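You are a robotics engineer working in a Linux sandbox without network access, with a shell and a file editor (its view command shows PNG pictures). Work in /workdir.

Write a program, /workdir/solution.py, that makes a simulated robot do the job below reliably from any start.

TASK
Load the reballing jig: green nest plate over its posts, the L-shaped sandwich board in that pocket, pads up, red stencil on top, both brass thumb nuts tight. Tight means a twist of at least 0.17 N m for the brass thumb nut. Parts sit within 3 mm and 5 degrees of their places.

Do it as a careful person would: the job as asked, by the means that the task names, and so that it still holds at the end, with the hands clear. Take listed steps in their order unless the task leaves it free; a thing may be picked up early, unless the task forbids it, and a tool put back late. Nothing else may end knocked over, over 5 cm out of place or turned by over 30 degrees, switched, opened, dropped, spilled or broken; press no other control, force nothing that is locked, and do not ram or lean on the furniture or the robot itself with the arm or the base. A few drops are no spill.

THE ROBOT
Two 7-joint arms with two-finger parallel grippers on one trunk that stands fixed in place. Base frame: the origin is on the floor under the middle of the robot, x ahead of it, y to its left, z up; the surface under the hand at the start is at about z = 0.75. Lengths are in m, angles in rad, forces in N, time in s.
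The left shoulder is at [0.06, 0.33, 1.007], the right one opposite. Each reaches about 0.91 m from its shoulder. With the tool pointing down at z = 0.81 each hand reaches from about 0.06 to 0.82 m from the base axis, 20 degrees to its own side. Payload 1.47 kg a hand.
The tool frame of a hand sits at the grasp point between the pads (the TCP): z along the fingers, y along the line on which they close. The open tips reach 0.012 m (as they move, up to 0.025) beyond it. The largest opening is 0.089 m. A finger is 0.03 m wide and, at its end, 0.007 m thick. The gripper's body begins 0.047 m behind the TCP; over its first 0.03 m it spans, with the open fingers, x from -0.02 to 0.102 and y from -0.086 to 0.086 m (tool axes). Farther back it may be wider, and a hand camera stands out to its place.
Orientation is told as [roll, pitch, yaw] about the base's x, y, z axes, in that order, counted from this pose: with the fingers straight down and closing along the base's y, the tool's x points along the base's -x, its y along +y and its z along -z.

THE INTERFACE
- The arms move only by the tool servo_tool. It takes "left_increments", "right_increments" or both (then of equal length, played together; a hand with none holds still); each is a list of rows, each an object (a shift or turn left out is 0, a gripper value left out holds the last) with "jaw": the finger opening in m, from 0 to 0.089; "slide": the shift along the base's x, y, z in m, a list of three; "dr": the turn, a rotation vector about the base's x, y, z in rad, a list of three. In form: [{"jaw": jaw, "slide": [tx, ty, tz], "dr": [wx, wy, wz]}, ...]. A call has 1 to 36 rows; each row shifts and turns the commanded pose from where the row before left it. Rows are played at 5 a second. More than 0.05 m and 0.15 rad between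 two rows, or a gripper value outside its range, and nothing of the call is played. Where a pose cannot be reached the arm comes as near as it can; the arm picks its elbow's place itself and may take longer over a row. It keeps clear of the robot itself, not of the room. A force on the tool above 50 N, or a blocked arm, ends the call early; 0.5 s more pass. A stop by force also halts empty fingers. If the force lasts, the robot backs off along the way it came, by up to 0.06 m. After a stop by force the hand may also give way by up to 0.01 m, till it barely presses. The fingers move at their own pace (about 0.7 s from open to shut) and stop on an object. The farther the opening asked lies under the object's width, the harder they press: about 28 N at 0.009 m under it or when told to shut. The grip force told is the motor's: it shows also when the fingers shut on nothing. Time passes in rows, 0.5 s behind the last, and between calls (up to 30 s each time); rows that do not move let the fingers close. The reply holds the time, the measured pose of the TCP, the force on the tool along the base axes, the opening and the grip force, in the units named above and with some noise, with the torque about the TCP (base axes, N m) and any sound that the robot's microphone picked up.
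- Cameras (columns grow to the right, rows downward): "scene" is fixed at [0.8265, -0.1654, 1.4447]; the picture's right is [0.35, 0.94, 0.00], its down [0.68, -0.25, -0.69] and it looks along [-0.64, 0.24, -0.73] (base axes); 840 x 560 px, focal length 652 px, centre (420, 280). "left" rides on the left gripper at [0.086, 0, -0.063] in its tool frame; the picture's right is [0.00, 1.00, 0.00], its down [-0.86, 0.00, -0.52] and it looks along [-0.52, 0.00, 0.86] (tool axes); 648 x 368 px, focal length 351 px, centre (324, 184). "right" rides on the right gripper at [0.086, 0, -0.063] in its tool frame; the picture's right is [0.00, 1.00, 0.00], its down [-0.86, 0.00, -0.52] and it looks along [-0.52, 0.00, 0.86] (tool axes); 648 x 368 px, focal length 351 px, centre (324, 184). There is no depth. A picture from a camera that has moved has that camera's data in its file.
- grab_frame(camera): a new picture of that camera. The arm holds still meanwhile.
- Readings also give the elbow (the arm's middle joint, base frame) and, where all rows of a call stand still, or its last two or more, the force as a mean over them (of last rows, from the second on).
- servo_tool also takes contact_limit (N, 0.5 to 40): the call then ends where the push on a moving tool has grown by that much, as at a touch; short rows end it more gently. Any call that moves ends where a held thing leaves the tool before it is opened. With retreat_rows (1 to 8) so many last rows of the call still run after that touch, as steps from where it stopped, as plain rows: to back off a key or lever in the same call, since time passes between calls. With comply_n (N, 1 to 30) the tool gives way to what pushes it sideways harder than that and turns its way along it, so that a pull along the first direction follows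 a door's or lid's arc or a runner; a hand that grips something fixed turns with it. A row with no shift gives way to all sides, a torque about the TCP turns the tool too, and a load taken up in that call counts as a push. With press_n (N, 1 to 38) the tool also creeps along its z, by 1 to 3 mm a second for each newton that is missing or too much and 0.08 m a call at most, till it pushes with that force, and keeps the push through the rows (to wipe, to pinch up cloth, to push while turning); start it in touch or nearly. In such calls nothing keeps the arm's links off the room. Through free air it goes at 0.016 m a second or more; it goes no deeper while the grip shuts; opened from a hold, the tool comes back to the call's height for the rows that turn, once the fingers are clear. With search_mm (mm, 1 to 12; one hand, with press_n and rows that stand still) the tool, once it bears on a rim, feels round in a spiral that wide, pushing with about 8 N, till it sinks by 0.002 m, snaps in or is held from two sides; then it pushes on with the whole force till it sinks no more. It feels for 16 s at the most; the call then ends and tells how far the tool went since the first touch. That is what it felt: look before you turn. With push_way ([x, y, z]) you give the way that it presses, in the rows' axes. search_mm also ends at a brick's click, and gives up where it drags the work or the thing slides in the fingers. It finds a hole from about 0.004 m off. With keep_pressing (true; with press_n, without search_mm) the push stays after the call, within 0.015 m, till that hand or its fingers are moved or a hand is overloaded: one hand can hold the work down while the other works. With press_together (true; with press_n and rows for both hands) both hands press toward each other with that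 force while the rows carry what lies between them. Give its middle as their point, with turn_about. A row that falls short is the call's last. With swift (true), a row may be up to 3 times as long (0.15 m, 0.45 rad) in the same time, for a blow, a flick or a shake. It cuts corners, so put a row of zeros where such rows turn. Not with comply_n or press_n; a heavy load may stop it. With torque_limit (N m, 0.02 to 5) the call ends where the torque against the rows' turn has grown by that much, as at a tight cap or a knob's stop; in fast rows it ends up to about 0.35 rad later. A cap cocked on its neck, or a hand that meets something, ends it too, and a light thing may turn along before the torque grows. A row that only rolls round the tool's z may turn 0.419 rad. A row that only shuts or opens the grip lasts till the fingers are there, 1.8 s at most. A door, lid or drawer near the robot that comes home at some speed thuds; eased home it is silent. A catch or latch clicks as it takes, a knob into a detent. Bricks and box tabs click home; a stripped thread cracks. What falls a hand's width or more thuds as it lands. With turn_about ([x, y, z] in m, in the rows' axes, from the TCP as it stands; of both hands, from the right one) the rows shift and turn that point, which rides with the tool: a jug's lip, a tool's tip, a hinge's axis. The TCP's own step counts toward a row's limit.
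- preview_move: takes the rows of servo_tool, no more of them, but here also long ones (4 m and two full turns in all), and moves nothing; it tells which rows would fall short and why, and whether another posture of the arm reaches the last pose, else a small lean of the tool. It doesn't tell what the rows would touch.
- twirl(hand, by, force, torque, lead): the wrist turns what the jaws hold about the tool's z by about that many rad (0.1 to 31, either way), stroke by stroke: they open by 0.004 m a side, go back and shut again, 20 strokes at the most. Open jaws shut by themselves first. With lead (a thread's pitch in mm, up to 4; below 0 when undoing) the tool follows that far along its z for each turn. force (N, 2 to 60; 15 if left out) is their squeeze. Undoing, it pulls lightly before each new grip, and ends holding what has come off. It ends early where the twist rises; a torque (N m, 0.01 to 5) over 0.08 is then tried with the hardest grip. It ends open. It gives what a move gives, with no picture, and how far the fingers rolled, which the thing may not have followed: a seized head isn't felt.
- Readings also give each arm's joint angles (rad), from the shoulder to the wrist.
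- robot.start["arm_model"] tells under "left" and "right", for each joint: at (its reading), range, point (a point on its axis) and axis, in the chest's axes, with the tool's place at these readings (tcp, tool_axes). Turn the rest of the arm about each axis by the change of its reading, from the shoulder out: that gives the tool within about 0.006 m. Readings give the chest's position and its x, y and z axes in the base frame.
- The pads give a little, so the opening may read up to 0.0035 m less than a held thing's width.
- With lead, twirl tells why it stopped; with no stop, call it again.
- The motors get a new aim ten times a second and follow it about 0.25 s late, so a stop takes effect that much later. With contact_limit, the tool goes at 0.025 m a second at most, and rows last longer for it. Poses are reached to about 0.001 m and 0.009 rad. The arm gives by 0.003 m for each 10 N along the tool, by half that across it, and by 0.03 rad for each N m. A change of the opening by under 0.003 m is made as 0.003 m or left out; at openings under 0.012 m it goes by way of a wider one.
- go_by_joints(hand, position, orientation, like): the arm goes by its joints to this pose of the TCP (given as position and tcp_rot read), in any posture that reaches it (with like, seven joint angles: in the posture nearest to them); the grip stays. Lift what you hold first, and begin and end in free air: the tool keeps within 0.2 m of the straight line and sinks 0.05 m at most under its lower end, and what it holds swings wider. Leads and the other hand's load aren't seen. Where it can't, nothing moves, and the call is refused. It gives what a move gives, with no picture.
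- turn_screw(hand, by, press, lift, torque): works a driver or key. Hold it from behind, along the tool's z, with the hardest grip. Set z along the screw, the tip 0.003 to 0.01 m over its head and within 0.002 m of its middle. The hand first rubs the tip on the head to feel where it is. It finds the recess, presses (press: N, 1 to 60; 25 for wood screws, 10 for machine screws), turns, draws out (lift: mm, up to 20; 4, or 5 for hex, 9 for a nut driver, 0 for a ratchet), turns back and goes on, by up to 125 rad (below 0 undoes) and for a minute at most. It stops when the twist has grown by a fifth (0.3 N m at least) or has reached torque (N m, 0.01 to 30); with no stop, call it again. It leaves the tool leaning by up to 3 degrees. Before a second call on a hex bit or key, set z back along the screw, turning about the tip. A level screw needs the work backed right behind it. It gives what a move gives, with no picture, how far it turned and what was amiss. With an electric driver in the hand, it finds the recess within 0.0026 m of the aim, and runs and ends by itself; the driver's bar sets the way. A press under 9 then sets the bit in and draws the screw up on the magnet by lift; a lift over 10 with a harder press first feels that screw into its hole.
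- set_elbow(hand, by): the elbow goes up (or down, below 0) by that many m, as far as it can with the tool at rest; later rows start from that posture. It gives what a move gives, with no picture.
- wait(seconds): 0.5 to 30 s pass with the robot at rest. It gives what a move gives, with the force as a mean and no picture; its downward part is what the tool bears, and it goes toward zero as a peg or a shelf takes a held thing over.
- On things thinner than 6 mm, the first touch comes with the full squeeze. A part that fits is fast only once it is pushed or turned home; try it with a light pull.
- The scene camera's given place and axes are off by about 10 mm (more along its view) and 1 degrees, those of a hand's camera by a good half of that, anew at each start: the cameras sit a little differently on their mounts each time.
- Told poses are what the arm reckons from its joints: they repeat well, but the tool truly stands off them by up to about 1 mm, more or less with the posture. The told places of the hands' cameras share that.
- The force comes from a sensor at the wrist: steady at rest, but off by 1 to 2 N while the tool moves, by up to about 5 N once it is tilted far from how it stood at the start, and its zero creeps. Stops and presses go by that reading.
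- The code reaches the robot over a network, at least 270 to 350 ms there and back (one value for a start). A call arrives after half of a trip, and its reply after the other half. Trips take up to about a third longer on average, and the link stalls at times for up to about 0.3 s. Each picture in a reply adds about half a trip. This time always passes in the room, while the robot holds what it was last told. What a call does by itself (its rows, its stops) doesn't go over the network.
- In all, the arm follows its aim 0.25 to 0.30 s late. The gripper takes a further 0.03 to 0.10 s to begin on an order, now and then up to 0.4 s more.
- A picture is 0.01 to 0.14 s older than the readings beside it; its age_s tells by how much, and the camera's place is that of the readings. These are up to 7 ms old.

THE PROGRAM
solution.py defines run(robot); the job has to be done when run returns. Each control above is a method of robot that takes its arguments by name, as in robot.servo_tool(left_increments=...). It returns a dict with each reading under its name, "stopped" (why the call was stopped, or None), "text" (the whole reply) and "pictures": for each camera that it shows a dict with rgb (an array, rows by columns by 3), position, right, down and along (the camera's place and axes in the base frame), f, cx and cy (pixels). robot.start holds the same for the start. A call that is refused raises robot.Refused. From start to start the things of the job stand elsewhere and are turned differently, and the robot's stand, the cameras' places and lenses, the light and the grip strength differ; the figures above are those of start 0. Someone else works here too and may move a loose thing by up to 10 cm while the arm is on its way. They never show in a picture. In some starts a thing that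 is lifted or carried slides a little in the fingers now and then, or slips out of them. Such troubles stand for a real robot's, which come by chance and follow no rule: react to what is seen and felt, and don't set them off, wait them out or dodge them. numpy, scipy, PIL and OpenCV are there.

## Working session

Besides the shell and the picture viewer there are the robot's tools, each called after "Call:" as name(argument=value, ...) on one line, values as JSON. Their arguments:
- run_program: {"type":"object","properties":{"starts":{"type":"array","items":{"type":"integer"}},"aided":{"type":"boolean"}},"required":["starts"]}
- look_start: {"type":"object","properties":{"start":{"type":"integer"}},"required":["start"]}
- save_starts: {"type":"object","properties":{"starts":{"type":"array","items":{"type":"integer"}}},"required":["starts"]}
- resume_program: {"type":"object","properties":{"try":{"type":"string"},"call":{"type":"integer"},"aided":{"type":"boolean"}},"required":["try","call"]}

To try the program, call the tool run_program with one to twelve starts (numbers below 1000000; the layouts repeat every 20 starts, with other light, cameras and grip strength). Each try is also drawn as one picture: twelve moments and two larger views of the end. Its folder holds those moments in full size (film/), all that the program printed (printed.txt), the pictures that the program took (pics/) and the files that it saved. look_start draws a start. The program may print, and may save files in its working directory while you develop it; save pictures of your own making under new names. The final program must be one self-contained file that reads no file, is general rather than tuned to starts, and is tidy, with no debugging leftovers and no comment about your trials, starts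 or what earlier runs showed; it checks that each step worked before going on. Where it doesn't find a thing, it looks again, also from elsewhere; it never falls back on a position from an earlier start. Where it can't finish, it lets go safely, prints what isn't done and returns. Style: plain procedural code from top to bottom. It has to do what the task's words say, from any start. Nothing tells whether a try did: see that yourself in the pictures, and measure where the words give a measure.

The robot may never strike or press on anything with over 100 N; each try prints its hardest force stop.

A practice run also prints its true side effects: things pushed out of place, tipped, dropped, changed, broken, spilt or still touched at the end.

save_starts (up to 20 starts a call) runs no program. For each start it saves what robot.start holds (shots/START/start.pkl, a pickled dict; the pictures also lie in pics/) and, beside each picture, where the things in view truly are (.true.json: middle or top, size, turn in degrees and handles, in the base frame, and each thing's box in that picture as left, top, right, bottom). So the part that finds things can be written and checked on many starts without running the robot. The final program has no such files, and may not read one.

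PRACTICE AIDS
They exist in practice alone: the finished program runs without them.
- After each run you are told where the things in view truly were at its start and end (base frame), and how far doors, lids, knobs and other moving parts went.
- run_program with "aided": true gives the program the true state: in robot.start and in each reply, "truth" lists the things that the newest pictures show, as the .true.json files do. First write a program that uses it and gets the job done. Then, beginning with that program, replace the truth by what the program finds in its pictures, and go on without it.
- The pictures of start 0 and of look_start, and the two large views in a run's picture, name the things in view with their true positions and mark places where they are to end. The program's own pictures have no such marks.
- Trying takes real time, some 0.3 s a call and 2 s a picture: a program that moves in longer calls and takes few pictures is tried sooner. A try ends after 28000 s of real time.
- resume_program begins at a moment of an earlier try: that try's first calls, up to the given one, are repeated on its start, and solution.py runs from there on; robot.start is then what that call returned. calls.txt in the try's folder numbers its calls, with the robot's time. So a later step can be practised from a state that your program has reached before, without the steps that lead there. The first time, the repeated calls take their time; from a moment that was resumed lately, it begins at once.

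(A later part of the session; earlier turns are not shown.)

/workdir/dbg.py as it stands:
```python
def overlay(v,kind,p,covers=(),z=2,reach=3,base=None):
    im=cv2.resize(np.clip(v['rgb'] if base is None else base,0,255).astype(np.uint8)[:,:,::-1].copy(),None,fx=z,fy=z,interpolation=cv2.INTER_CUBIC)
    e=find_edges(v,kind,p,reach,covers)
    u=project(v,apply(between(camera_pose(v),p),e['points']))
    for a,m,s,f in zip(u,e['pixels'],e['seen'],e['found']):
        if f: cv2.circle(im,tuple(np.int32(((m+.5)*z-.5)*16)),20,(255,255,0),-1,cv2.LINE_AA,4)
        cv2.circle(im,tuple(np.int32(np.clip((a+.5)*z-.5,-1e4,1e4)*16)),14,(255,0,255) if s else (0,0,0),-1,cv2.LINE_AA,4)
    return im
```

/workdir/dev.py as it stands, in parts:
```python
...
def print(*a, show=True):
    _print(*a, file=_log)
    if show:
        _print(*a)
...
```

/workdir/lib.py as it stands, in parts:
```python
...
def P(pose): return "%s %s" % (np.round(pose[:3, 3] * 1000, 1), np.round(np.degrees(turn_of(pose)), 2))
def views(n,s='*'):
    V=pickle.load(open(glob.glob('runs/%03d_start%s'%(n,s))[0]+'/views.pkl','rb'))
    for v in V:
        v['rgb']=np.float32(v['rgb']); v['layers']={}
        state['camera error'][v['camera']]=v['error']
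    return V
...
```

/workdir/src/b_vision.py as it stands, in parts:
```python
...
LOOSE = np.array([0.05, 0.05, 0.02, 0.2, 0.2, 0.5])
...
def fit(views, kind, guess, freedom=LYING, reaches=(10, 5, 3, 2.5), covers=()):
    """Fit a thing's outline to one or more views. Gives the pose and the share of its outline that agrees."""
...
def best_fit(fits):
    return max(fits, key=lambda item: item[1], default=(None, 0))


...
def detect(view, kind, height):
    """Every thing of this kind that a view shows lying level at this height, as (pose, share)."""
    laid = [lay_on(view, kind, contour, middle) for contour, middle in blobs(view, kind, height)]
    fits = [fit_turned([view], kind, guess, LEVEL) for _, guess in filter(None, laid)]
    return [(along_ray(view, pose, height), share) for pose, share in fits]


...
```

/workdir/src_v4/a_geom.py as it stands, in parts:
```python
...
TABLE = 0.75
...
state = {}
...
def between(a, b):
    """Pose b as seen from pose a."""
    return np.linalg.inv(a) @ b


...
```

View /workdir/v/b.png

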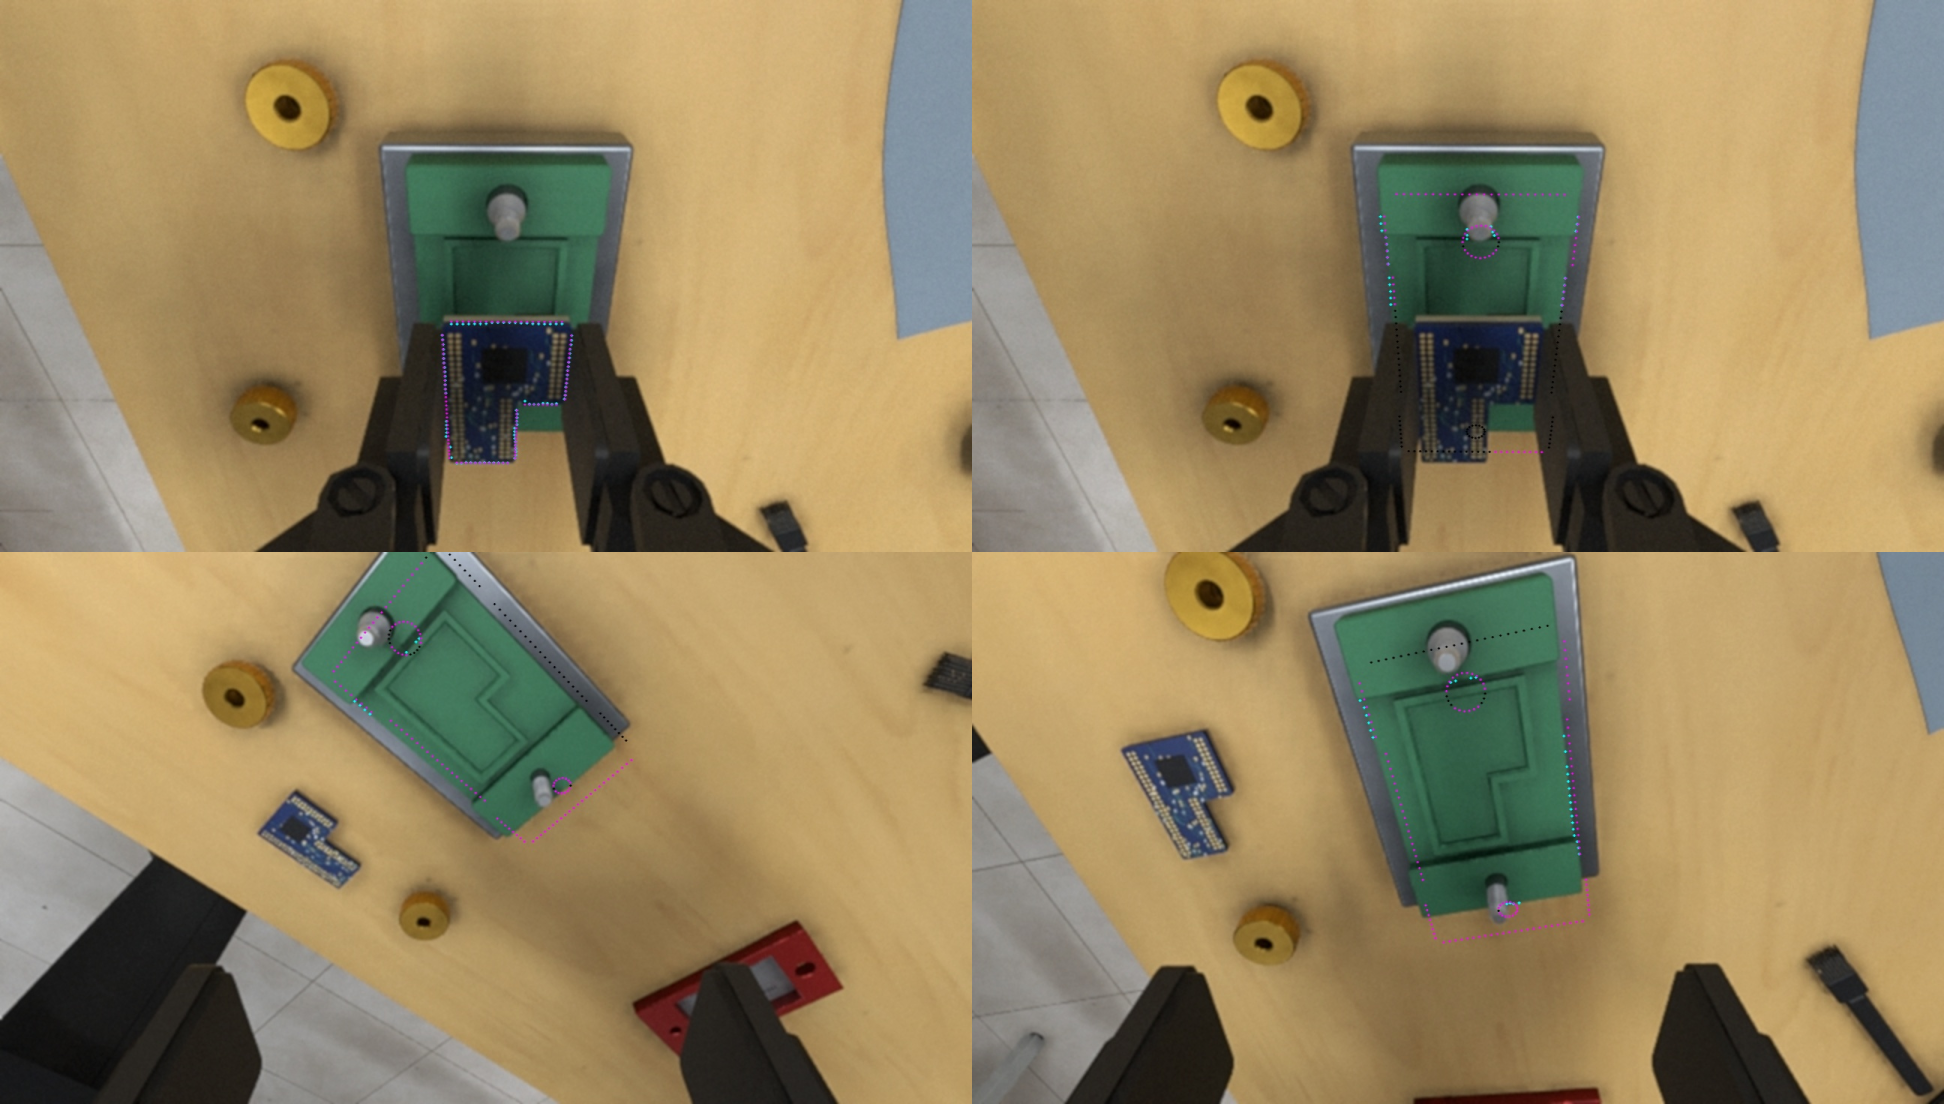

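View /workdir/v/a.png

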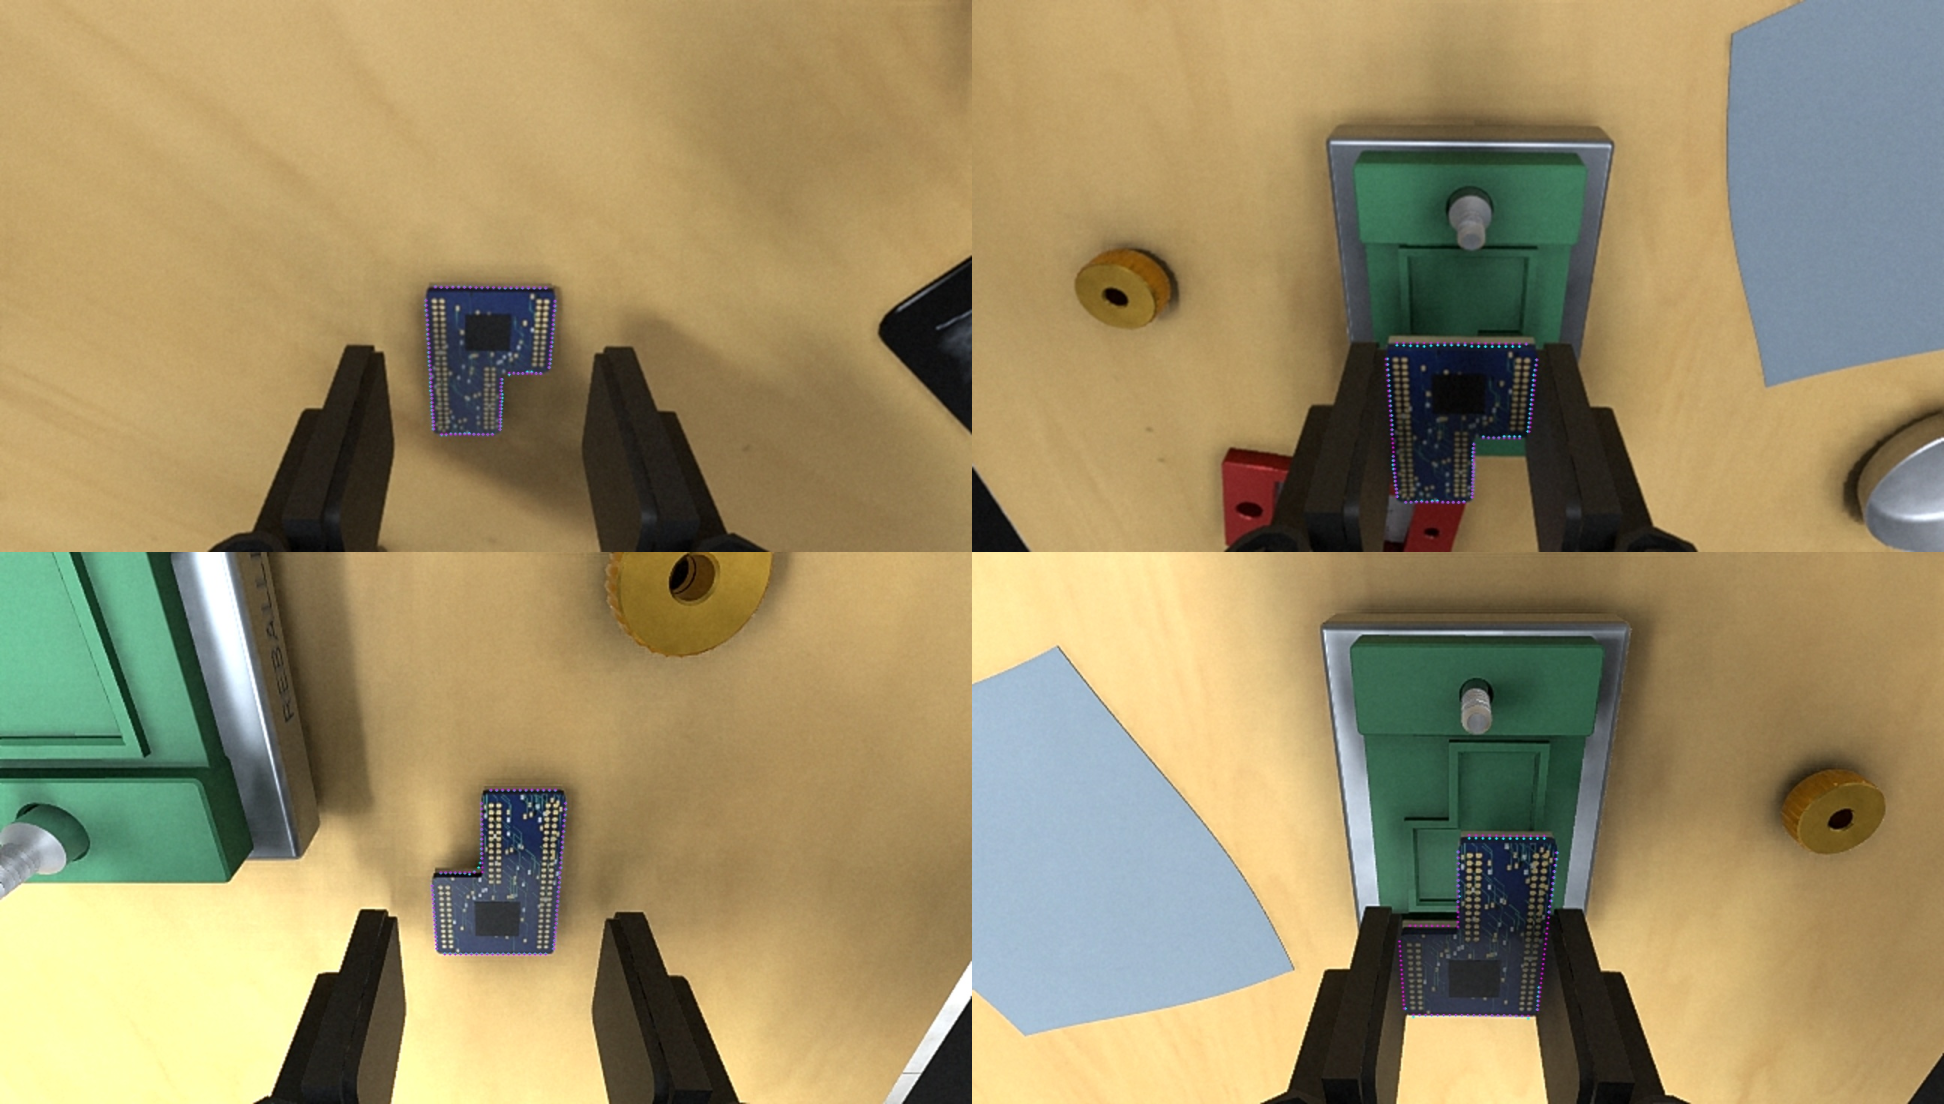

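```bash
cd /workdir; for d in runs/*; do [ -f $d/debug.txt ] && grep -v '^   \.' $d/debug.txt | grep -B3 -A3 "lowered board" | grep -E "in hand|measure nest|lowered|seated" | awk -v d=${d#runs/} 'BEGIN{ORS=""} /in hand/{print "\n" d " " $6 " hand" substr($0, index($0,"[ ")>0?match($0,/(left|right) /)+5:0, 24)} /measure nest/{print " nest" substr($0, match($0,/(left|right) /)+5, 16)} /lowered/{print " L=" $4} /seated/{print " seated" substr($0, index($0,"share"))}'; done | cut -c1-200; echo; cat lib.py | head -40; grep -E "calibrate" runs/032_start1024/debug.txt | head -14 | cut -c1-200; tail -2 runs/032_start1024/debug.txt
```

```text
 nest[464.3  18.9 768
014_start21 left hand[463.8  18.9 778.6] [ 0. nest[464.2  19.  768 L=0.0007 seatedshare 0.87 | [-0.4  0.2  0.7] [ 0.09  0.32 -0.14] nest[464.4 -80.5 768
019_start28 left hand[464.6 -80.7 779.6] [-0. nest[464.6 -80.3 768 L=0.0007 nest[464.4 -80.3 768 seatedshare 0.80 | [-0.7  0.1 -0.5] [0.53 0.07 0.12] nest[465.2  70.7 768
019_start30 left hand[465.5  70.5 778.1] [-0. nest[465.2  70.9 768 L=0.0014 nest[465.4  71.  768 seatedshare 0.73 | [ 0.7 -0.1 -0.5] [-0.43 -0.2   0.06] nest[674.8   4.7 768
019_start39 left hand[674.8   4.2 778.8] [-0. nest[675.    4.5 768 L=0.0013 nest[674.8   4.8 768 seatedshare 0.93 | [-1.2 -0.4 -0.4] [-0.12  0.15 -0.11] nest[465.3  19.2 768
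020_start1001 left hand[465.8  19.  778.2] [-0. nest[465.5  19.5 768 L=0.0014 nest[465.8  19.6 768 seatedshare 0.90 | [-0.4 -0.2  0.2] [-0.15 -0.31 -0.07] nest [465.6  20.9 76
020_start1002 right hand [465.4  21.1 779.5] [ 0 nest [465.6  21.3 76 L=0.0008 nest [465.6  21.3 76 seatedshare 0.82 | [-0.5 -0.2  0. ] [ 0.17 -0.1   0.3 ] nest[416.3  20.2 768
020_start1003 left hand[415.4  20.3 779.1] [-0. nest[415.8  20.5 768 L=0.0022 nest[416.4  20.3 768 seatedshare 0.67 | [0.9 0.4 0. ] [-0.04 -0.06  0.46] nest [462.1 -75.9 76
020_start1004 right hand [462.  -76.6 778.7] [ 0 nest [462.4 -76.1 76 L=0.0023 nest [462.1 -76.5 76 seatedshare 0.93 | [ 1.8 -0.2  1.2] [-0.04 -2.76 -0.8 ] nest[462.7 -76.  768
020_start1004 left hand[463.  -76.2 779.4] [ 0. nest[462.8 -76.1 768 L=0.0021 nest[462.9 -76.5 768 seatedshare 0.79 | [ 0.4  0.3 -0. ] [-0.16 -0.46  0.02] nest[516.  121.1 768
026_start1011 left hand[516.2 121.2 779.8] [ 0. nest[516.2 121.3 768 L=0.0042 nest[416.5 -30.2 768
032_start1015 left hand[416.5 -29.6 779.4] [-0. nest[416.6 -30.1 768 L=0.0018 nest[416.3 -29.7 768 seatedshare 0.81 | [0.1 0.2 0.5] [ 0.43  0.12 -0.33] nest[466.1 -27.9 768
032_start1016 left hand[465.9 -28.2 779.4] [ 0. nest[466.  -27.8 768 L=0.0009 nest[465.8 -27.8 768 seatedshare 0.91 | [-0.7 -0.1 -0.3] [-0.06 -0.06  0.06] nest [414.   71.2 76
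032_start1017 right hand [414.3  70.8 778.9] [ 0 nest [414.   71.1 76 L=0.0011 nest [414.1  71.6 76 seatedshare 0.95 | [-0.6 -0.3 -0.2] [ 0.18 -0.32  0.14] nest [464.2 -79.8 76
032_start1024 right hand [464.2 -79.4 779.2] [-0 nest [464.2 -79.8 76 L=0.0019 nest [464.1 -79.9 76 seatedshare 0.87 | [ 1.3 -0.2  1. ] [-0.08 -2.98 -0.64]
032_start1025 left hand[675.6   9.  778.5] [ 0. nest[675.5   8.8 767 L=0.0032
032_start1025 left hand[675.5   8.9 813. ] [-0. nest[675.    7.2 767
032_start1025 left hand[675.6   8.5 778.3] [-0. nest[675.2   9.  767 L=0.0031
032_start1025 left hand[674.4   9.  813.6] [ 0. nest[674.8   7.1 767
032_start1025 left hand[675.6   8.5 778.3] [ 0. nest[675.5   8.2 767 L=0.0049 nest[672.    3.2 768
032_start1025 left hand[671.6   3.1 779.4] [-0. nest[671.8   3.3 768 L=0.0017 nest[671.7   3.3 768 seatedshare 0.70 | [ 0.2 -0.2  0.3] [ 0.09 -0.06  0.28] nest[413.6  69.2 768
032_start1026 left hand[413.9  68.5 778.5] [-0. nest[413.2  69.  768 L=0.0018 nest[414.   69.2 768 seatedshare 0.89 | [-0.6 -0.1  0.1] [ 0.06  0.04 -0.23] nest[466.4  70.  768
032_start1030 left hand[465.9  70.4 778.3] [-0. nest[466.2  69.9 768 L=0.0015 nest[466.4  69.8 768 seatedshare 0.68 | [ 0.4 -0.1 -0.3] [-0.27  0.13  0.22]

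import pickle,glob
for f in sorted(glob.glob('src/*.py')): exec(open(f).read())
exec(open('dbg.py').read())
np.set_printoptions(precision=4,suppress=True,linewidth=200)
state['camera error']={c:np.eye(4) for c in ['scene','left','right']}
def DEBUG(*a): pass
def P(pose): return "%s %s" % (np.round(pose[:3, 3] * 1000, 1), np.round(np.degrees(turn_of(pose)), 2))
def views(n,s='*'):
    V=pickle.load(open(glob.glob('runs/%03d_start%s'%(n,s))[0]+'/views.pkl','rb'))
    for v in V:
        v['rgb']=np.float32(v['rgb']); v['layers']={}
        state['camera error'][v['camera']]=v['error']
    return V
def crop(v,pose,half,z=5,img=None):
    u=project(v,apply(between(camera_pose(v),pose),[[0,0,0.003]]))[0]
    M=np.array([[z,0,half*z-(u[0]+.5)*z+z/2],[0,z,half*z-(u[1]+.5)*z+z/2]])
    im=np.clip(v['rgb'] if img is None else np.repeat(img[...,None],3,2),0,255).astype(np.uint8)[:,:,::-1]
    return cv2.warpAffine(np.ascontiguousarray(im),M,(2*half*z,2*half*z),flags=cv2.INTER_CUBIC),M
def mark(im,M,v,kind,p,covers=()):
    e=find_edges(v,kind,p,3,covers)
    u=project(v,apply(between(camera_pose(v),p),e['points']))
    for a,m,s,f in zip(u,e['pixels'],e['seen'],e['found']):
        if f: cv2.circle(im,tuple(np.int32((M@[*m,1])*16)),28,(255,255,0),-1,cv2.LINE_AA,4)
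        cv2.circle(im,tuple(np.int32((M@[*a,1])*16)),20,(255,0,255) if s else (0,0,0),-1,cv2.LINE_AA,4)
    return im
   . 18.8 calibrate>travel>pass_over>move l [441.7 114.8 929.9] rot [-0.  -0.  -1.3] F [ 0.  -0.1 -0.1] w 0.0888 g 0 q [-0.6, -0.1, 1.1, 2.2, 0.1, 1.0, 2.2] 
   . 22.4 calibrate>travel>pass_over>move l [462.8  97.2 848.8] rot [ 0.   -0.   -2.47] F [-0.3  0.  -0.2] w 0.0888 g 0 q [-0.5, 0.3, 1.1, 2.2, -0.4, 0.8, 1.5] 
   . 24.7 calibrate>travel>pass_over>rise l [462.2  97.1 898.7] rot [ 0.   -0.   -2.47] F [-0.2  0.  -0.2] w 0.0888 g 0 q [-0.6, 0.2, 1.2, 2.2, -0.2, 0.9, 1.3] 
   . 27.8 calibrate>travel>pass_over>move l [451.1  32.1 919. ] rot [0.   0.   2.61] F [-0.1  0.1 -0.2] w 0.0888 g 0 q [-0.6, 0.4, 1.4, 2.0, -0.5, 1.1, 0.5] 
   . 30.2 calibrate>travel>pass_over>move l [510. 135. 919.] rot [0.   0.   2.61] F [ 0.  -0.1 -0.1] w 0.0888 g 0 q [-0.8, 0.5, 1.4, 2.0, -0.5, 1.1, 0.2] 
   . 33.8 calibrate>travel>pass_over>move l [455.1  69.5 929.1] rot [-0.    0.    1.41] F [ 0.   0.  -0.3] w 0.0888 g 0 q [-0.8, 0.7, 1.6, 2.1, -0.7, 1.2, -0.6] 
   . 37.4 calibrate>travel>pass_over>move l [456.2  94.2 849.2] rot [-0.    0.    0.21] F [ 0.   0.  -0.2] w 0.0888 g 0 q [-0.8, 0.9, 1.5, 2.2, -1.0, 1.2, -1.7] 
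   . 39.7 calibrate>travel>park>rise l [456.   93.9 898.9] rot [-0.   -0.    0.22] F [ 0.   0.  -0.2] w 0.0888 g 0 q [-0.8, 0.9, 1.7, 2.1, -1.0, 1.3, -1.7] 
   . 45.8 calibrate>travel>park>move l [ 330.9  418.9 1079. ] rot [ 0.01 -0.   -2.82] F [-0.2  0.1 -0.5] w 0.0888 g 0 q [-2.4, 0.9, 2.5, 2.3, -0.5, 1.7, 0.6] 
   . 49.9 load_jig>prepare>calibrate>travel>park l [ 329.9  420.3 1080. ] rot [ 0.    0.   -2.82] F [-0.2  0.  -0.3] w 0.0888 g 0 q [-0.3, -0.7, -0.0, 2.3, -0.0, 1.5, 0.0] 
   . 55.8 calibrate>travel>pass_over>move r [ 384.9 -189.5  929.1] rot [ 0.    0.   -0.39] F [ 0.2  0.5 -0.1] w 0.0888 g 0 q [0.6, -0.4, -0.2, 2.5, -0.1, 1.0, -2.3] 
   . 59.4 calibrate>travel>pass_over>move r [ 409.7 -190.9  849.7] rot [ 0.    0.   -1.57] F [ 0.3  0.5 -0.1] w 0.0888 g 0 q [0.5, -0.1, -0.1, 2.6, -0.0, 0.7, -1.2] 
   . 61.6 calibrate>travel>pass_over>rise r [ 410.2 -190.9  900. ] rot [ 0.    0.   -1.57] F [ 0.3  0.2 -0.1] w 0.0888 g 0 q [0.5, -0.2, -0.1, 2.5, -0.0, 0.9, -1.2] 
   . 64.7 calibrate>travel>pass_over>move r [ 454.2 -240.5  919.7] rot [ 0.    0.   -2.77] F [0.3 0.3 0. ] w 0.0888 g 0 q [0.3, -0.2, -0.1, 2.4, -0.0, 0.9, -0.1] 
camera left [-2.6  0.1  5.9] [ 0.5  -0.31 -0.54] [-0.0005  0.0003  0.0015]
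camera right [-0.9  4.3  5.8] [ 0.58  0.11 -0.29] [-0.0005 -0.0003  0.    ]
```

```bash
cd /workdir; for d in runs/032_start1024 runs/020_start1004 runs/032_start1017 runs/019_start39 runs/032_start1030; do echo == $d; grep -m1 -B7 -A4 "lowered board" $d/debug.txt | cut -c1-185; done
```

```text
== runs/032_start1024
   . 243.0 insert>bring_over>align>move r [464.2 -70.5 805.2] rot [ 0.    0.   -1.57] F [ 0.7 -0.3  0.2] w 0.0300 g 26 q [0.2, 0.3, 0.3, 2.2, -0.2, 0.7, -0.9] 
   . 244.3 insert>bring_over>align>move r [465.1 -70.5 804.7] rot [-0.    0.   -1.58] F [ 1.  -0.3 -0.2] w 0.0300 g 26 q [0.2, 0.3, 0.3, 2.2, -0.2, 0.7, -0.9] 
   . 245.6 insert>bring_over>align>move r [465.  -70.5 804.4] rot [-0.   -0.01 -1.57] F [ 1.  -0.7  0.2] w 0.0300 g 27 q [0.2, 0.3, 0.3, 2.2, -0.2, 0.7, -0.9] 
   . 246.8 insert>bring_over>align>move r [464.9 -70.5 805.5] rot [ 0.    0.   -1.57] F [ 1.  -0.5  0.2] w 0.0300 g 26 q [0.2, 0.3, 0.3, 2.2, -0.2, 0.7, -0.9] 
[247] #21 in hand board right [464.2 -79.4 779.2] [-0.12 -0.19 90.11] share 0.90 | [  9.2  -0.  -25.9] [ -0.29   0.14 179.9 ]
[247] #22 measure nest right [464.2 -79.8 768. ] [ 0.   0.  90.1] share 1.00 | [0.1 0.  0. ] [0.   0.   0.09]
   . 250.3 put_in>insert>lower>rise r [465.5 -70.  802.2] rot [ 0.    0.01 -1.56] F [ 0.6 -0.5  0.9] w 0.0300 g 26 q [0.2, 0.3, 0.3, 2.2, -0.2, 0.7, -0.9] stopped in row 8 (right hand):
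[250] lowered board 0.0019
   . 251.5 mount>put_in>release>set_opening r [465.6 -69.9 802.1] rot [ 0.    0.01 -1.56] F [ 0.9 -0.3  0.2] w 0.0379 g 0 q [0.2, 0.3, 0.3, 2.2, -0.2, 0.7, -0.9] 
   . 252.6 mount>put_in>release>set_opening r [465.6 -69.9 802.2] rot [ 0.    0.01 -1.56] F [ 0.9 -0.3  0.2] w 0.0379 g 0 q [0.2, 0.3, 0.3, 2.2, -0.2, 0.7, -0.9] 
   . 254.1 mount>put_in>release>rise r [465.7 -70.4 831. ] rot [ 0.01  0.01 -1.57] F [ 1.  -0.5  0.2] w 0.0379 g 0 q [0.2, 0.2, 0.4, 2.2, -0.1, 0.7, -0.9] 
   . 255.3 is_seated>travel>pass_over>rise r [466.  -69.7 839.7] rot [ 0.    0.01 -1.56] F [ 0.9 -0.5  0.3] w 0.0379 g 0 q [0.2, 0.2, 0.4, 2.2, -0.1, 0.7, -0.9] 
== runs/020_start1004
[677] #59 measure nest right [462.1 -75.9 768. ] [ 0.   -0.   88.14] share 1.00 | [0.3 0.1 0. ] [ 0.   -0.   -0.21]
   . 679.2 insert>bring_over>move r [463.1 -64.7 840.5] rot [-0.01 -0.12 -1.59] F [-0.1 -0.5 -0.5] w 0.0300 g 20 
   . 681.7 insert>bring_over>move r [463.4 -65.4 805.8] rot [-0.   -0.12 -1.6 ] F [ 0.3 -0.3 -0.6] w 0.0300 g 21 
   . 682.9 bring_over>align>move r [463.4 -65.4 805.7] rot [-0.   -0.12 -1.6 ] F [-0.1 -0.2 -0.5] w 0.0300 g 21 
[683] #60 in hand board right [462.  -76.6 778.7] [ 0.15  0.02 87.92] share 0.90 | [  8.9  -0.  -27.6] [ 10.45   0.1  179.41]
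[683] #61 measure nest right [462.4 -76.1 768. ] [-0.    0.   88.45] share 0.91 | [-0.1 -0.2  0. ] [0.   0.   0.31]
   . 686.1 insert>lower>rise r [463.8 -63.7 803.3] rot [-0.   -0.11 -1.6 ] F [-0.4 -0.2  0.4] w 0.0300 g 21 stopped in row 7 (right hand): the force on the tool changed by as much as wa
[686] lowered board 0.0023
   . 687.4 place>release>set_opening r [463.9 -63.7 803.2] rot [-0.   -0.11 -1.6 ] F [-0.3 -0.2 -0.4] w 0.0380 g 0 
   . 688.4 place>release>set_opening r [463.9 -63.7 803.3] rot [-0.   -0.11 -1.6 ] F [-0.1 -0.3 -0.2] w 0.0380 g 0 
   . 689.8 place>release>rise r [463.7 -63.8 830.3] rot [-0.   -0.11 -1.6 ] F [ 0.2 -0.3 -0.4] w 0.0380 g 0 
   . 691.2 is_seated>travel>rise r [463.7 -64.  840.8] rot [-0.   -0.11 -1.6 ] F [ 0.  -0.2 -0.6] w 0.0380 g 0 
== runs/032_start1017
   . 201.3 insert>bring_over>align>move r [415.3  79.1 805.2] rot [-0.    0.   -1.58] F [ 0.5 -0.1  0.4] w 0.0300 g 26 q [0.7, 0.4, 0.1, 1.9, -0.1, 0.8, -0.7] 
   . 202.7 insert>bring_over>align>move r [414.6  79.6 806.3] rot [-0.01  0.01 -1.58] F [0.8 0.  0.5] w 0.0300 g 26 q [0.7, 0.4, 0.1, 1.9, -0.1, 0.8, -0.7] 
   . 204.0 insert>bring_over>align>move r [414.3  79.7 805.2] rot [ 0.    0.   -1.58] F [ 0.6 -0.1  0.6] w 0.0300 g 26 q [0.7, 0.4, 0.1, 1.9, -0.1, 0.8, -0.7] 
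   . 205.3 insert>bring_over>align>move r [415.3  79.1 805.1] rot [-0.01  0.01 -1.58] F [ 0.7 -0.3  0.2] w 0.0300 g 26 q [0.7, 0.5, 0.1, 1.9, -0.1, 0.8, -0.7] 
[205] #15 in hand board right [414.3  70.8 778.9] [ 0.29  0.1  89.57] share 0.92 | [  9.1  -0.3 -26.1] [ -0.44  -0.24 179.86]
[205] #16 measure nest right [414.   71.1 768. ] [ 0.    0.   89.64] share 1.00 | [-0.1 -0.   0. ] [0.   0.   0.09]
   . 208.7 put_in>insert>lower>rise r [415.4  78.7 801.3] rot [-0.01  0.01 -1.58] F [ 0.6 -0.1  0.4] w 0.0300 g 26 q [0.7, 0.5, 0.1, 1.9, -0.1, 0.7, -0.7] stopped in row 7 (right hand):
[209] lowered board 0.0011
   . 210.0 mount>put_in>release>set_opening r [415.5  78.8 801.3] rot [-0.01  0.01 -1.58] F [ 0.7 -0.2  0.3] w 0.0379 g 0 q [0.7, 0.5, 0.1, 1.9, -0.1, 0.7, -0.7] 
   . 211.1 mount>put_in>release>set_opening r [415.5  78.8 801.3] rot [-0.01  0.01 -1.58] F [ 0.7 -0.2  0.4] w 0.0379 g 0 q [0.7, 0.5, 0.1, 1.9, -0.1, 0.7, -0.7] 
   . 212.6 mount>put_in>release>rise r [415.7  78.8 830.2] rot [-0.01  0.01 -1.58] F [ 0.6 -0.1  0.1] w 0.0379 g 0 q [0.7, 0.4, 0.1, 1.9, -0.1, 0.8, -0.7] 
   . 213.9 is_seated>travel>pass_over>rise r [415.9  79.4 839.9] rot [-0.01  0.01 -1.58] F [0.7 0.1 0.5] w 0.0379 g 0 q [0.7, 0.4, 0.1, 1.9, -0.1, 0.8, -0.7] 
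== runs/019_start39
   . 237.9 insert>bring_over>align>move l [673.9  15.1 804.1] rot [-0.01  0.   -1.58] F [ 0.  -0.7  0. ] w 0.0299 g 25 
[238] #22 in hand board left [675.    5.4 779.1] [ 0.16  0.37 89.85] share 0.92 | [  9.3   0.4 -26.2] [   0.48    0.28 -179.74]
[238] #23 measure nest left [674.8   4.7 768. ] [ 0. -0. 90.] share 1.00 | [0.1 0.3 0. ] [-0.   -0.   -0.04]
   . 240.1 insert>bring_over>align>move l [673.4  14.4 804.1] rot [ 0.    0.   -1.58] F [ 0.3 -0.4 -0.3] w 0.0299 g 24 
[240] #24 in hand board left [674.8   4.2 778.8] [-0.3   0.11 89.83] share 0.92 | [  9.4   0.4 -26.1] [   0.59    0.19 -179.76]
[240] #25 measure nest left [675.    4.5 768. ] [ 0.   -0.   90.13] share 1.00 | [-0.1 -0.1  0. ] [-0.   -0.    0.13]
   . 243.3 place>insert>lower>rise l [673.6  14.1 800.6] rot [ 0.    0.   -1.57] F [-1.8  1.   8.1] w 0.0299 g 25 
[243] lowered board 0.0013
   . 245.0 mount>place>release>set_opening l [673.4  14.1 800.5] rot [ 0.    0.   -1.57] F [ 0.2 -0.7  0.3] w 0.0381 g 0 
   . 246.1 mount>place>release>set_opening l [673.5  14.1 800.8] rot [ 0.    0.   -1.57] F [ 0.3 -0.7  0.2] w 0.0381 g 0 
   . 247.6 mount>place>release>rise l [673.6  14.1 823.2] rot [ 0.    0.   -1.57] F [ 0.5 -0.9 -0.4] w 0.0381 g 0 
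   . 248.9 mount>is_seated>travel>rise l [672.9  14.3 839.4] rot [ 0.    0.   -1.57] F [-0.1 -0.8  0. ] w 0.0381 g 0 
== runs/032_start1030
   . 206.0 insert>bring_over>align>move l [465.8  78.3 805.7] rot [ 0.   -0.    1.57] F [ 0.1  0.1 -0.1] w 0.0300 g 26 q [-0.2, 0.4, 0.7, 2.2, -0.4, 0.7, -0.7] 
   . 207.3 insert>bring_over>align>move l [464.6  77.5 804.3] rot [ 0.   -0.    1.57] F [ 0.1  0.  -0.3] w 0.0300 g 26 q [-0.2, 0.4, 0.7, 2.2, -0.4, 0.7, -0.7] 
   . 208.7 insert>bring_over>align>move l [466.2  78.3 805.4] rot [ 0.   -0.    1.56] F [-0.1  0.1 -0.5] w 0.0300 g 26 q [-0.2, 0.4, 0.7, 2.2, -0.4, 0.7, -0.7] 
   . 210.0 insert>bring_over>align>move l [464.7  78.6 804. ] rot [ 0.   -0.    1.57] F [-0.2  0.1 -0.3] w 0.0300 g 26 q [-0.2, 0.4, 0.7, 2.2, -0.4, 0.7, -0.7] 
[210] #22 in hand board left [465.9  70.4 778.3] [-0.02 -0.01 90.02] share 0.87 | [ -8.5   0.1 -26.8] [-0.02  0.29  0.12]
[210] #23 measure nest left [466.2  69.9 768. ] [ 0.    0.   90.14] share 0.99 | [-0.1  0.2  0. ] [0.   0.   0.37]
   . 213.3 put_in>insert>lower>rise l [465.3  78.9 801.2] rot [ 0.   -0.    1.57] F [-0.7  0.4  0.4] w 0.0300 g 26 q [-0.2, 0.4, 0.7, 2.2, -0.4, 0.7, -0.7] stopped in row 7 (left hand):
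[213] lowered board 0.0015
   . 214.6 mount>put_in>release>set_opening l [465.3  78.9 801.2] rot [ 0.   -0.    1.57] F [-0.3  0.1 -0.3] w 0.0381 g 0 q [-0.2, 0.4, 0.7, 2.2, -0.4, 0.7, -0.7] 
   . 215.7 mount>put_in>release>set_opening l [465.3  78.9 801.2] rot [ 0.   -0.    1.57] F [-0.3  0.  -0.5] w 0.0381 g 0 q [-0.2, 0.4, 0.7, 2.2, -0.4, 0.7, -0.7] 
   . 217.2 mount>put_in>release>rise l [465.5  78.1 828.3] rot [ 0.   -0.    1.57] F [ 0.   0.3 -0.6] w 0.0381 g 0 q [-0.2, 0.3, 0.8, 2.2, -0.3, 0.8, -0.8] 
   . 218.5 is_seated>travel>pass_over>rise l [465.2  78.5 838.9] rot [ 0.   -0.    1.57] F [ 0.3  0.2 -0.4] w 0.0381 g 0 q [-0.2, 0.3, 0.8, 2.2, -0.3, 0.8, -0.8] 
```

```bash
cd /workdir; cat > t23.py <<'EOF'
exec(open('lib.py').read())
import sys
for run,s,hand in ((32,1024,'left'),(32,1015,'left'),(20,1004,'left'),(32,1024,'right')):
    V=views(run,s); V=[v for v in V if v['camera']==hand]
    err=V[-1]['error']; state['camera error'][hand]=err
    print(run,s,hand,P(err))
    ims=[]
    for v in V[:6]:
        name='nest' if hand=='left' else 'stencil'
        c=detect(v,name,TABLE)
        if not c: print('none'); continue
        p,sh=best_fit(c)
        q,s2=fit([v],name,p,LOOSE)
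        print('  t=%.0f'%v['time'],P(p),'%.2f'%sh,'| loose',P(q),'%.2f'%s2,'| cam-hand',np.round(between(v['hand'],v['told'])[:3,3]*1000,1))
        ims.append(cv2.resize(overlay(v,name,p),(648,368),interpolation=cv2.INTER_AREA))
    if s==1024 and hand=='left': cv2.imwrite('v/a.png',np.vstack([np.hstack(ims[:3]),np.hstack(ims[3:])]))
EOF
python t23.py; grep -h "camera fits" runs/*/printed.txt | awk '{printf "%s ", $8}'
```

```text
32 1024 left [-2.6  0.1  5.9] [ 0.5  -0.31 -0.54]
  t=19 [455.   94.7 750. ] [  -0.      0.   -149.65] 0.88 | loose [455.1  94.2 749. ] [  -0.59    0.63 -149.77] 0.90 | cam-hand [-86.   0.  63.]
  t=22 [456.   94.3 750. ] [   0.     0.  -149.7] 1.00 | loose [456.   94.4 750.2] [   0.37   -0.01 -149.67] 1.00 | cam-hand [-86.   0.  63.]
  t=28 [455.7  94.1 750. ] [   0.     -0.   -149.73] 0.87 | loose [455.8  94.  750.2] [   0.23   -0.43 -149.76] 0.87 | cam-hand [-86.  -0.  63.]
  t=30 [455.7  94.3 750. ] [  -0.      0.   -149.63] 0.99 | loose [455.2  94.3 749. ] [  -0.37   -0.11 -149.53] 0.99 | cam-hand [-86.  -0.  63.]
  t=34 [456.1  94.7 750. ] [   0.      0.   -149.56] 0.91 | loose [456.1  95.6 747.8] [   1.67    0.66 -150.01] 0.91 | cam-hand [-86.   0.  63.]
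  t=37 [456.1  94.2 750. ] [  -0.     -0.   -149.68] 1.00 | loose [455.6  94.1 751. ] [  -0.55   -0.27 -149.75] 1.00 | cam-hand [-86.  -0.  63.]
32 1015 left [3.3 1.1 0.2] [ 0.    0.22 -0.14]
  t=21 [329.   97.9 750. ] [  0.     0.   -53.73] 0.99 | loose [329.1  97.8 749.8] [  0.19   0.24 -53.8 ] 0.99 | cam-hand [-86.  -0.  63.]
  t=24 [329.1  98.4 750. ] [  0.    -0.   -53.67] 0.87 | loose [329.3  98.5 750.3] [  0.33  -0.36 -53.61] 0.87 | cam-hand [-86.   0.  63.]
  t=30 [329.2  98.6 750. ] [ -0.    -0.   -53.66] 0.88 | loose [328.9  99.5 748.4] [  0.02   0.23 -53.61] 0.87 | cam-hand [-86.  -0.  63.]
  t=32 [329.1  98.2 750. ] [ -0.    0.  -53.7] 1.00 | loose [328.9  98.3 749.6] [ -0.21   0.28 -53.75] 1.00 | cam-hand [-86.  -0.  63.]
  t=36 [328.7  99.2 750. ] [ -0.     0.   -53.81] 0.80 | loose [329.5  99.2 748.3] [ -1.12   2.9  -52.97] 0.86 | cam-hand [-86.   0.  63.]
  t=40 [329.5  98.3 750. ] [ -0.     0.   -53.85] 0.95 | loose [330.5  98.4 748.3] [ -0.79  -0.16 -54.22] 0.91 | cam-hand [-86.   0.  63.]
20 1004 left [-4.6  0.1 -8.6] [ 0.07 -0.46 -0.18]
  t=18 [457.1  93.5 750. ] [  -0.      0.   -149.63] 0.91 | loose [457.2  93.2 749.6] [  -1.13    3.42 -149.75] 0.88 | cam-hand [-86.  -0.  63.]
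  t=22 [457.   93.8 750. ] [   0.      0.   -149.61] 1.00 | loose [457.2  94.  750.5] [   0.62    0.05 -149.57] 1.00 | cam-hand [-86.   0.  63.]
  t=27 [456.9  93.9 750. ] [   0.    -0.  -149.6] 0.87 | loose [456.9  93.9 750. ] [   0.88   -2.74 -149.57] 0.99 | cam-hand [-86.   0.  63.]
  t=29 [456.6  93.8 750. ] [  -0.      0.   -149.56] 0.99 | loose [454.6  94.1 746.6] [  -1.2    -0.49 -149.18] 0.99 | cam-hand [-86.   0.  63.]
  t=33 [457.2  94.4 750. ] [   0.     -0.   -149.46] 0.86 | loose [456.9  95.7 746.7] [   2.93   -0.96 -150.26] 0.95 | cam-hand [-86.   0.  63.]
  t=36 [456.9  93.8 750. ] [  -0.     -0.   -149.56] 0.98 | loose [456.5  93.6 750.9] [  -0.53   -0.18 -149.61] 0.98 | cam-hand [-86.  -0.  63.]
32 1024 right [-0.9  4.3  5.8] [ 0.58  0.11 -0.29]
  t=56 [ 412.6 -195.4  750. ] [ -0.    -0.   169.38] 0.85 | loose [ 412.7 -195.4  749.8] [ -0.2   -0.06 169.39] 0.85 | cam-hand [-86.   0.  63.]
  t=59 [ 413.  -195.3  750. ] [ -0.    -0.   169.39] 0.99 | loose [ 413.  -195.2  750.1] [ -0.02  -0.34 169.4 ] 0.98 | cam-hand [-86.  -0.  63.]
  t=65 [ 413.3 -195.6  750. ] [  0.    -0.   169.34] 0.86 | loose [ 413.  -195.5  750. ] [ -0.68  -0.23 169.33] 0.86 | cam-hand [-86.   0.  63.]
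  t=67 [ 412.8 -195.3  750. ] [  0.    -0.   169.31] 0.78 | loose [ 412.8 -195.3  750.1] [  0.2   -0.03 169.25] 0.78 | cam-hand [-86.   0.  63.]
  t=71 [ 413.2 -195.4  750. ] [ -0.    -0.   169.45] 1.00 | loose [ 413.7 -196.   751.8] [ -0.6    0.31 169.33] 1.00 | cam-hand [-86.   0.  63.]
  t=74 [ 413.  -195.4  750. ] [  0.    -0.   169.33] 0.92 | loose [ 412.9 -195.6  750.6] [  0.43  -0.28 169.46] 0.92 | cam-hand [-86.   0.  63.]
0.46 0.47 0.52 0.45 0.60 0.45 0.21 0.21 0.35 0.28 0.40 0.26 0.41 0.27 0.39 0.32 0.31 0.25 0.55 0.36 0.55 0.32 0.43 0.25 0.60 0.35 0.41 0.29 0.40 0.30 0.27 0.39 0.34 0.34 0.47 0.18 0.41 0.36 0.26 0.20 0.45 0.23 0.42 0.31 0.31 0.42 0.35 0.31 0.43 0.29 0.52 0.27 0.30 0.33 0.27 0.27 0.26 0.35 0.25 0.31 0.33 0.42 0.38 0.18 0.48 0.21 0.54 0.36 0.38 0.19 0.34 0.31 0.36 0.42 0.91 0.30 0.22 0.33 0.26 0.26 0.38 0.34 
```

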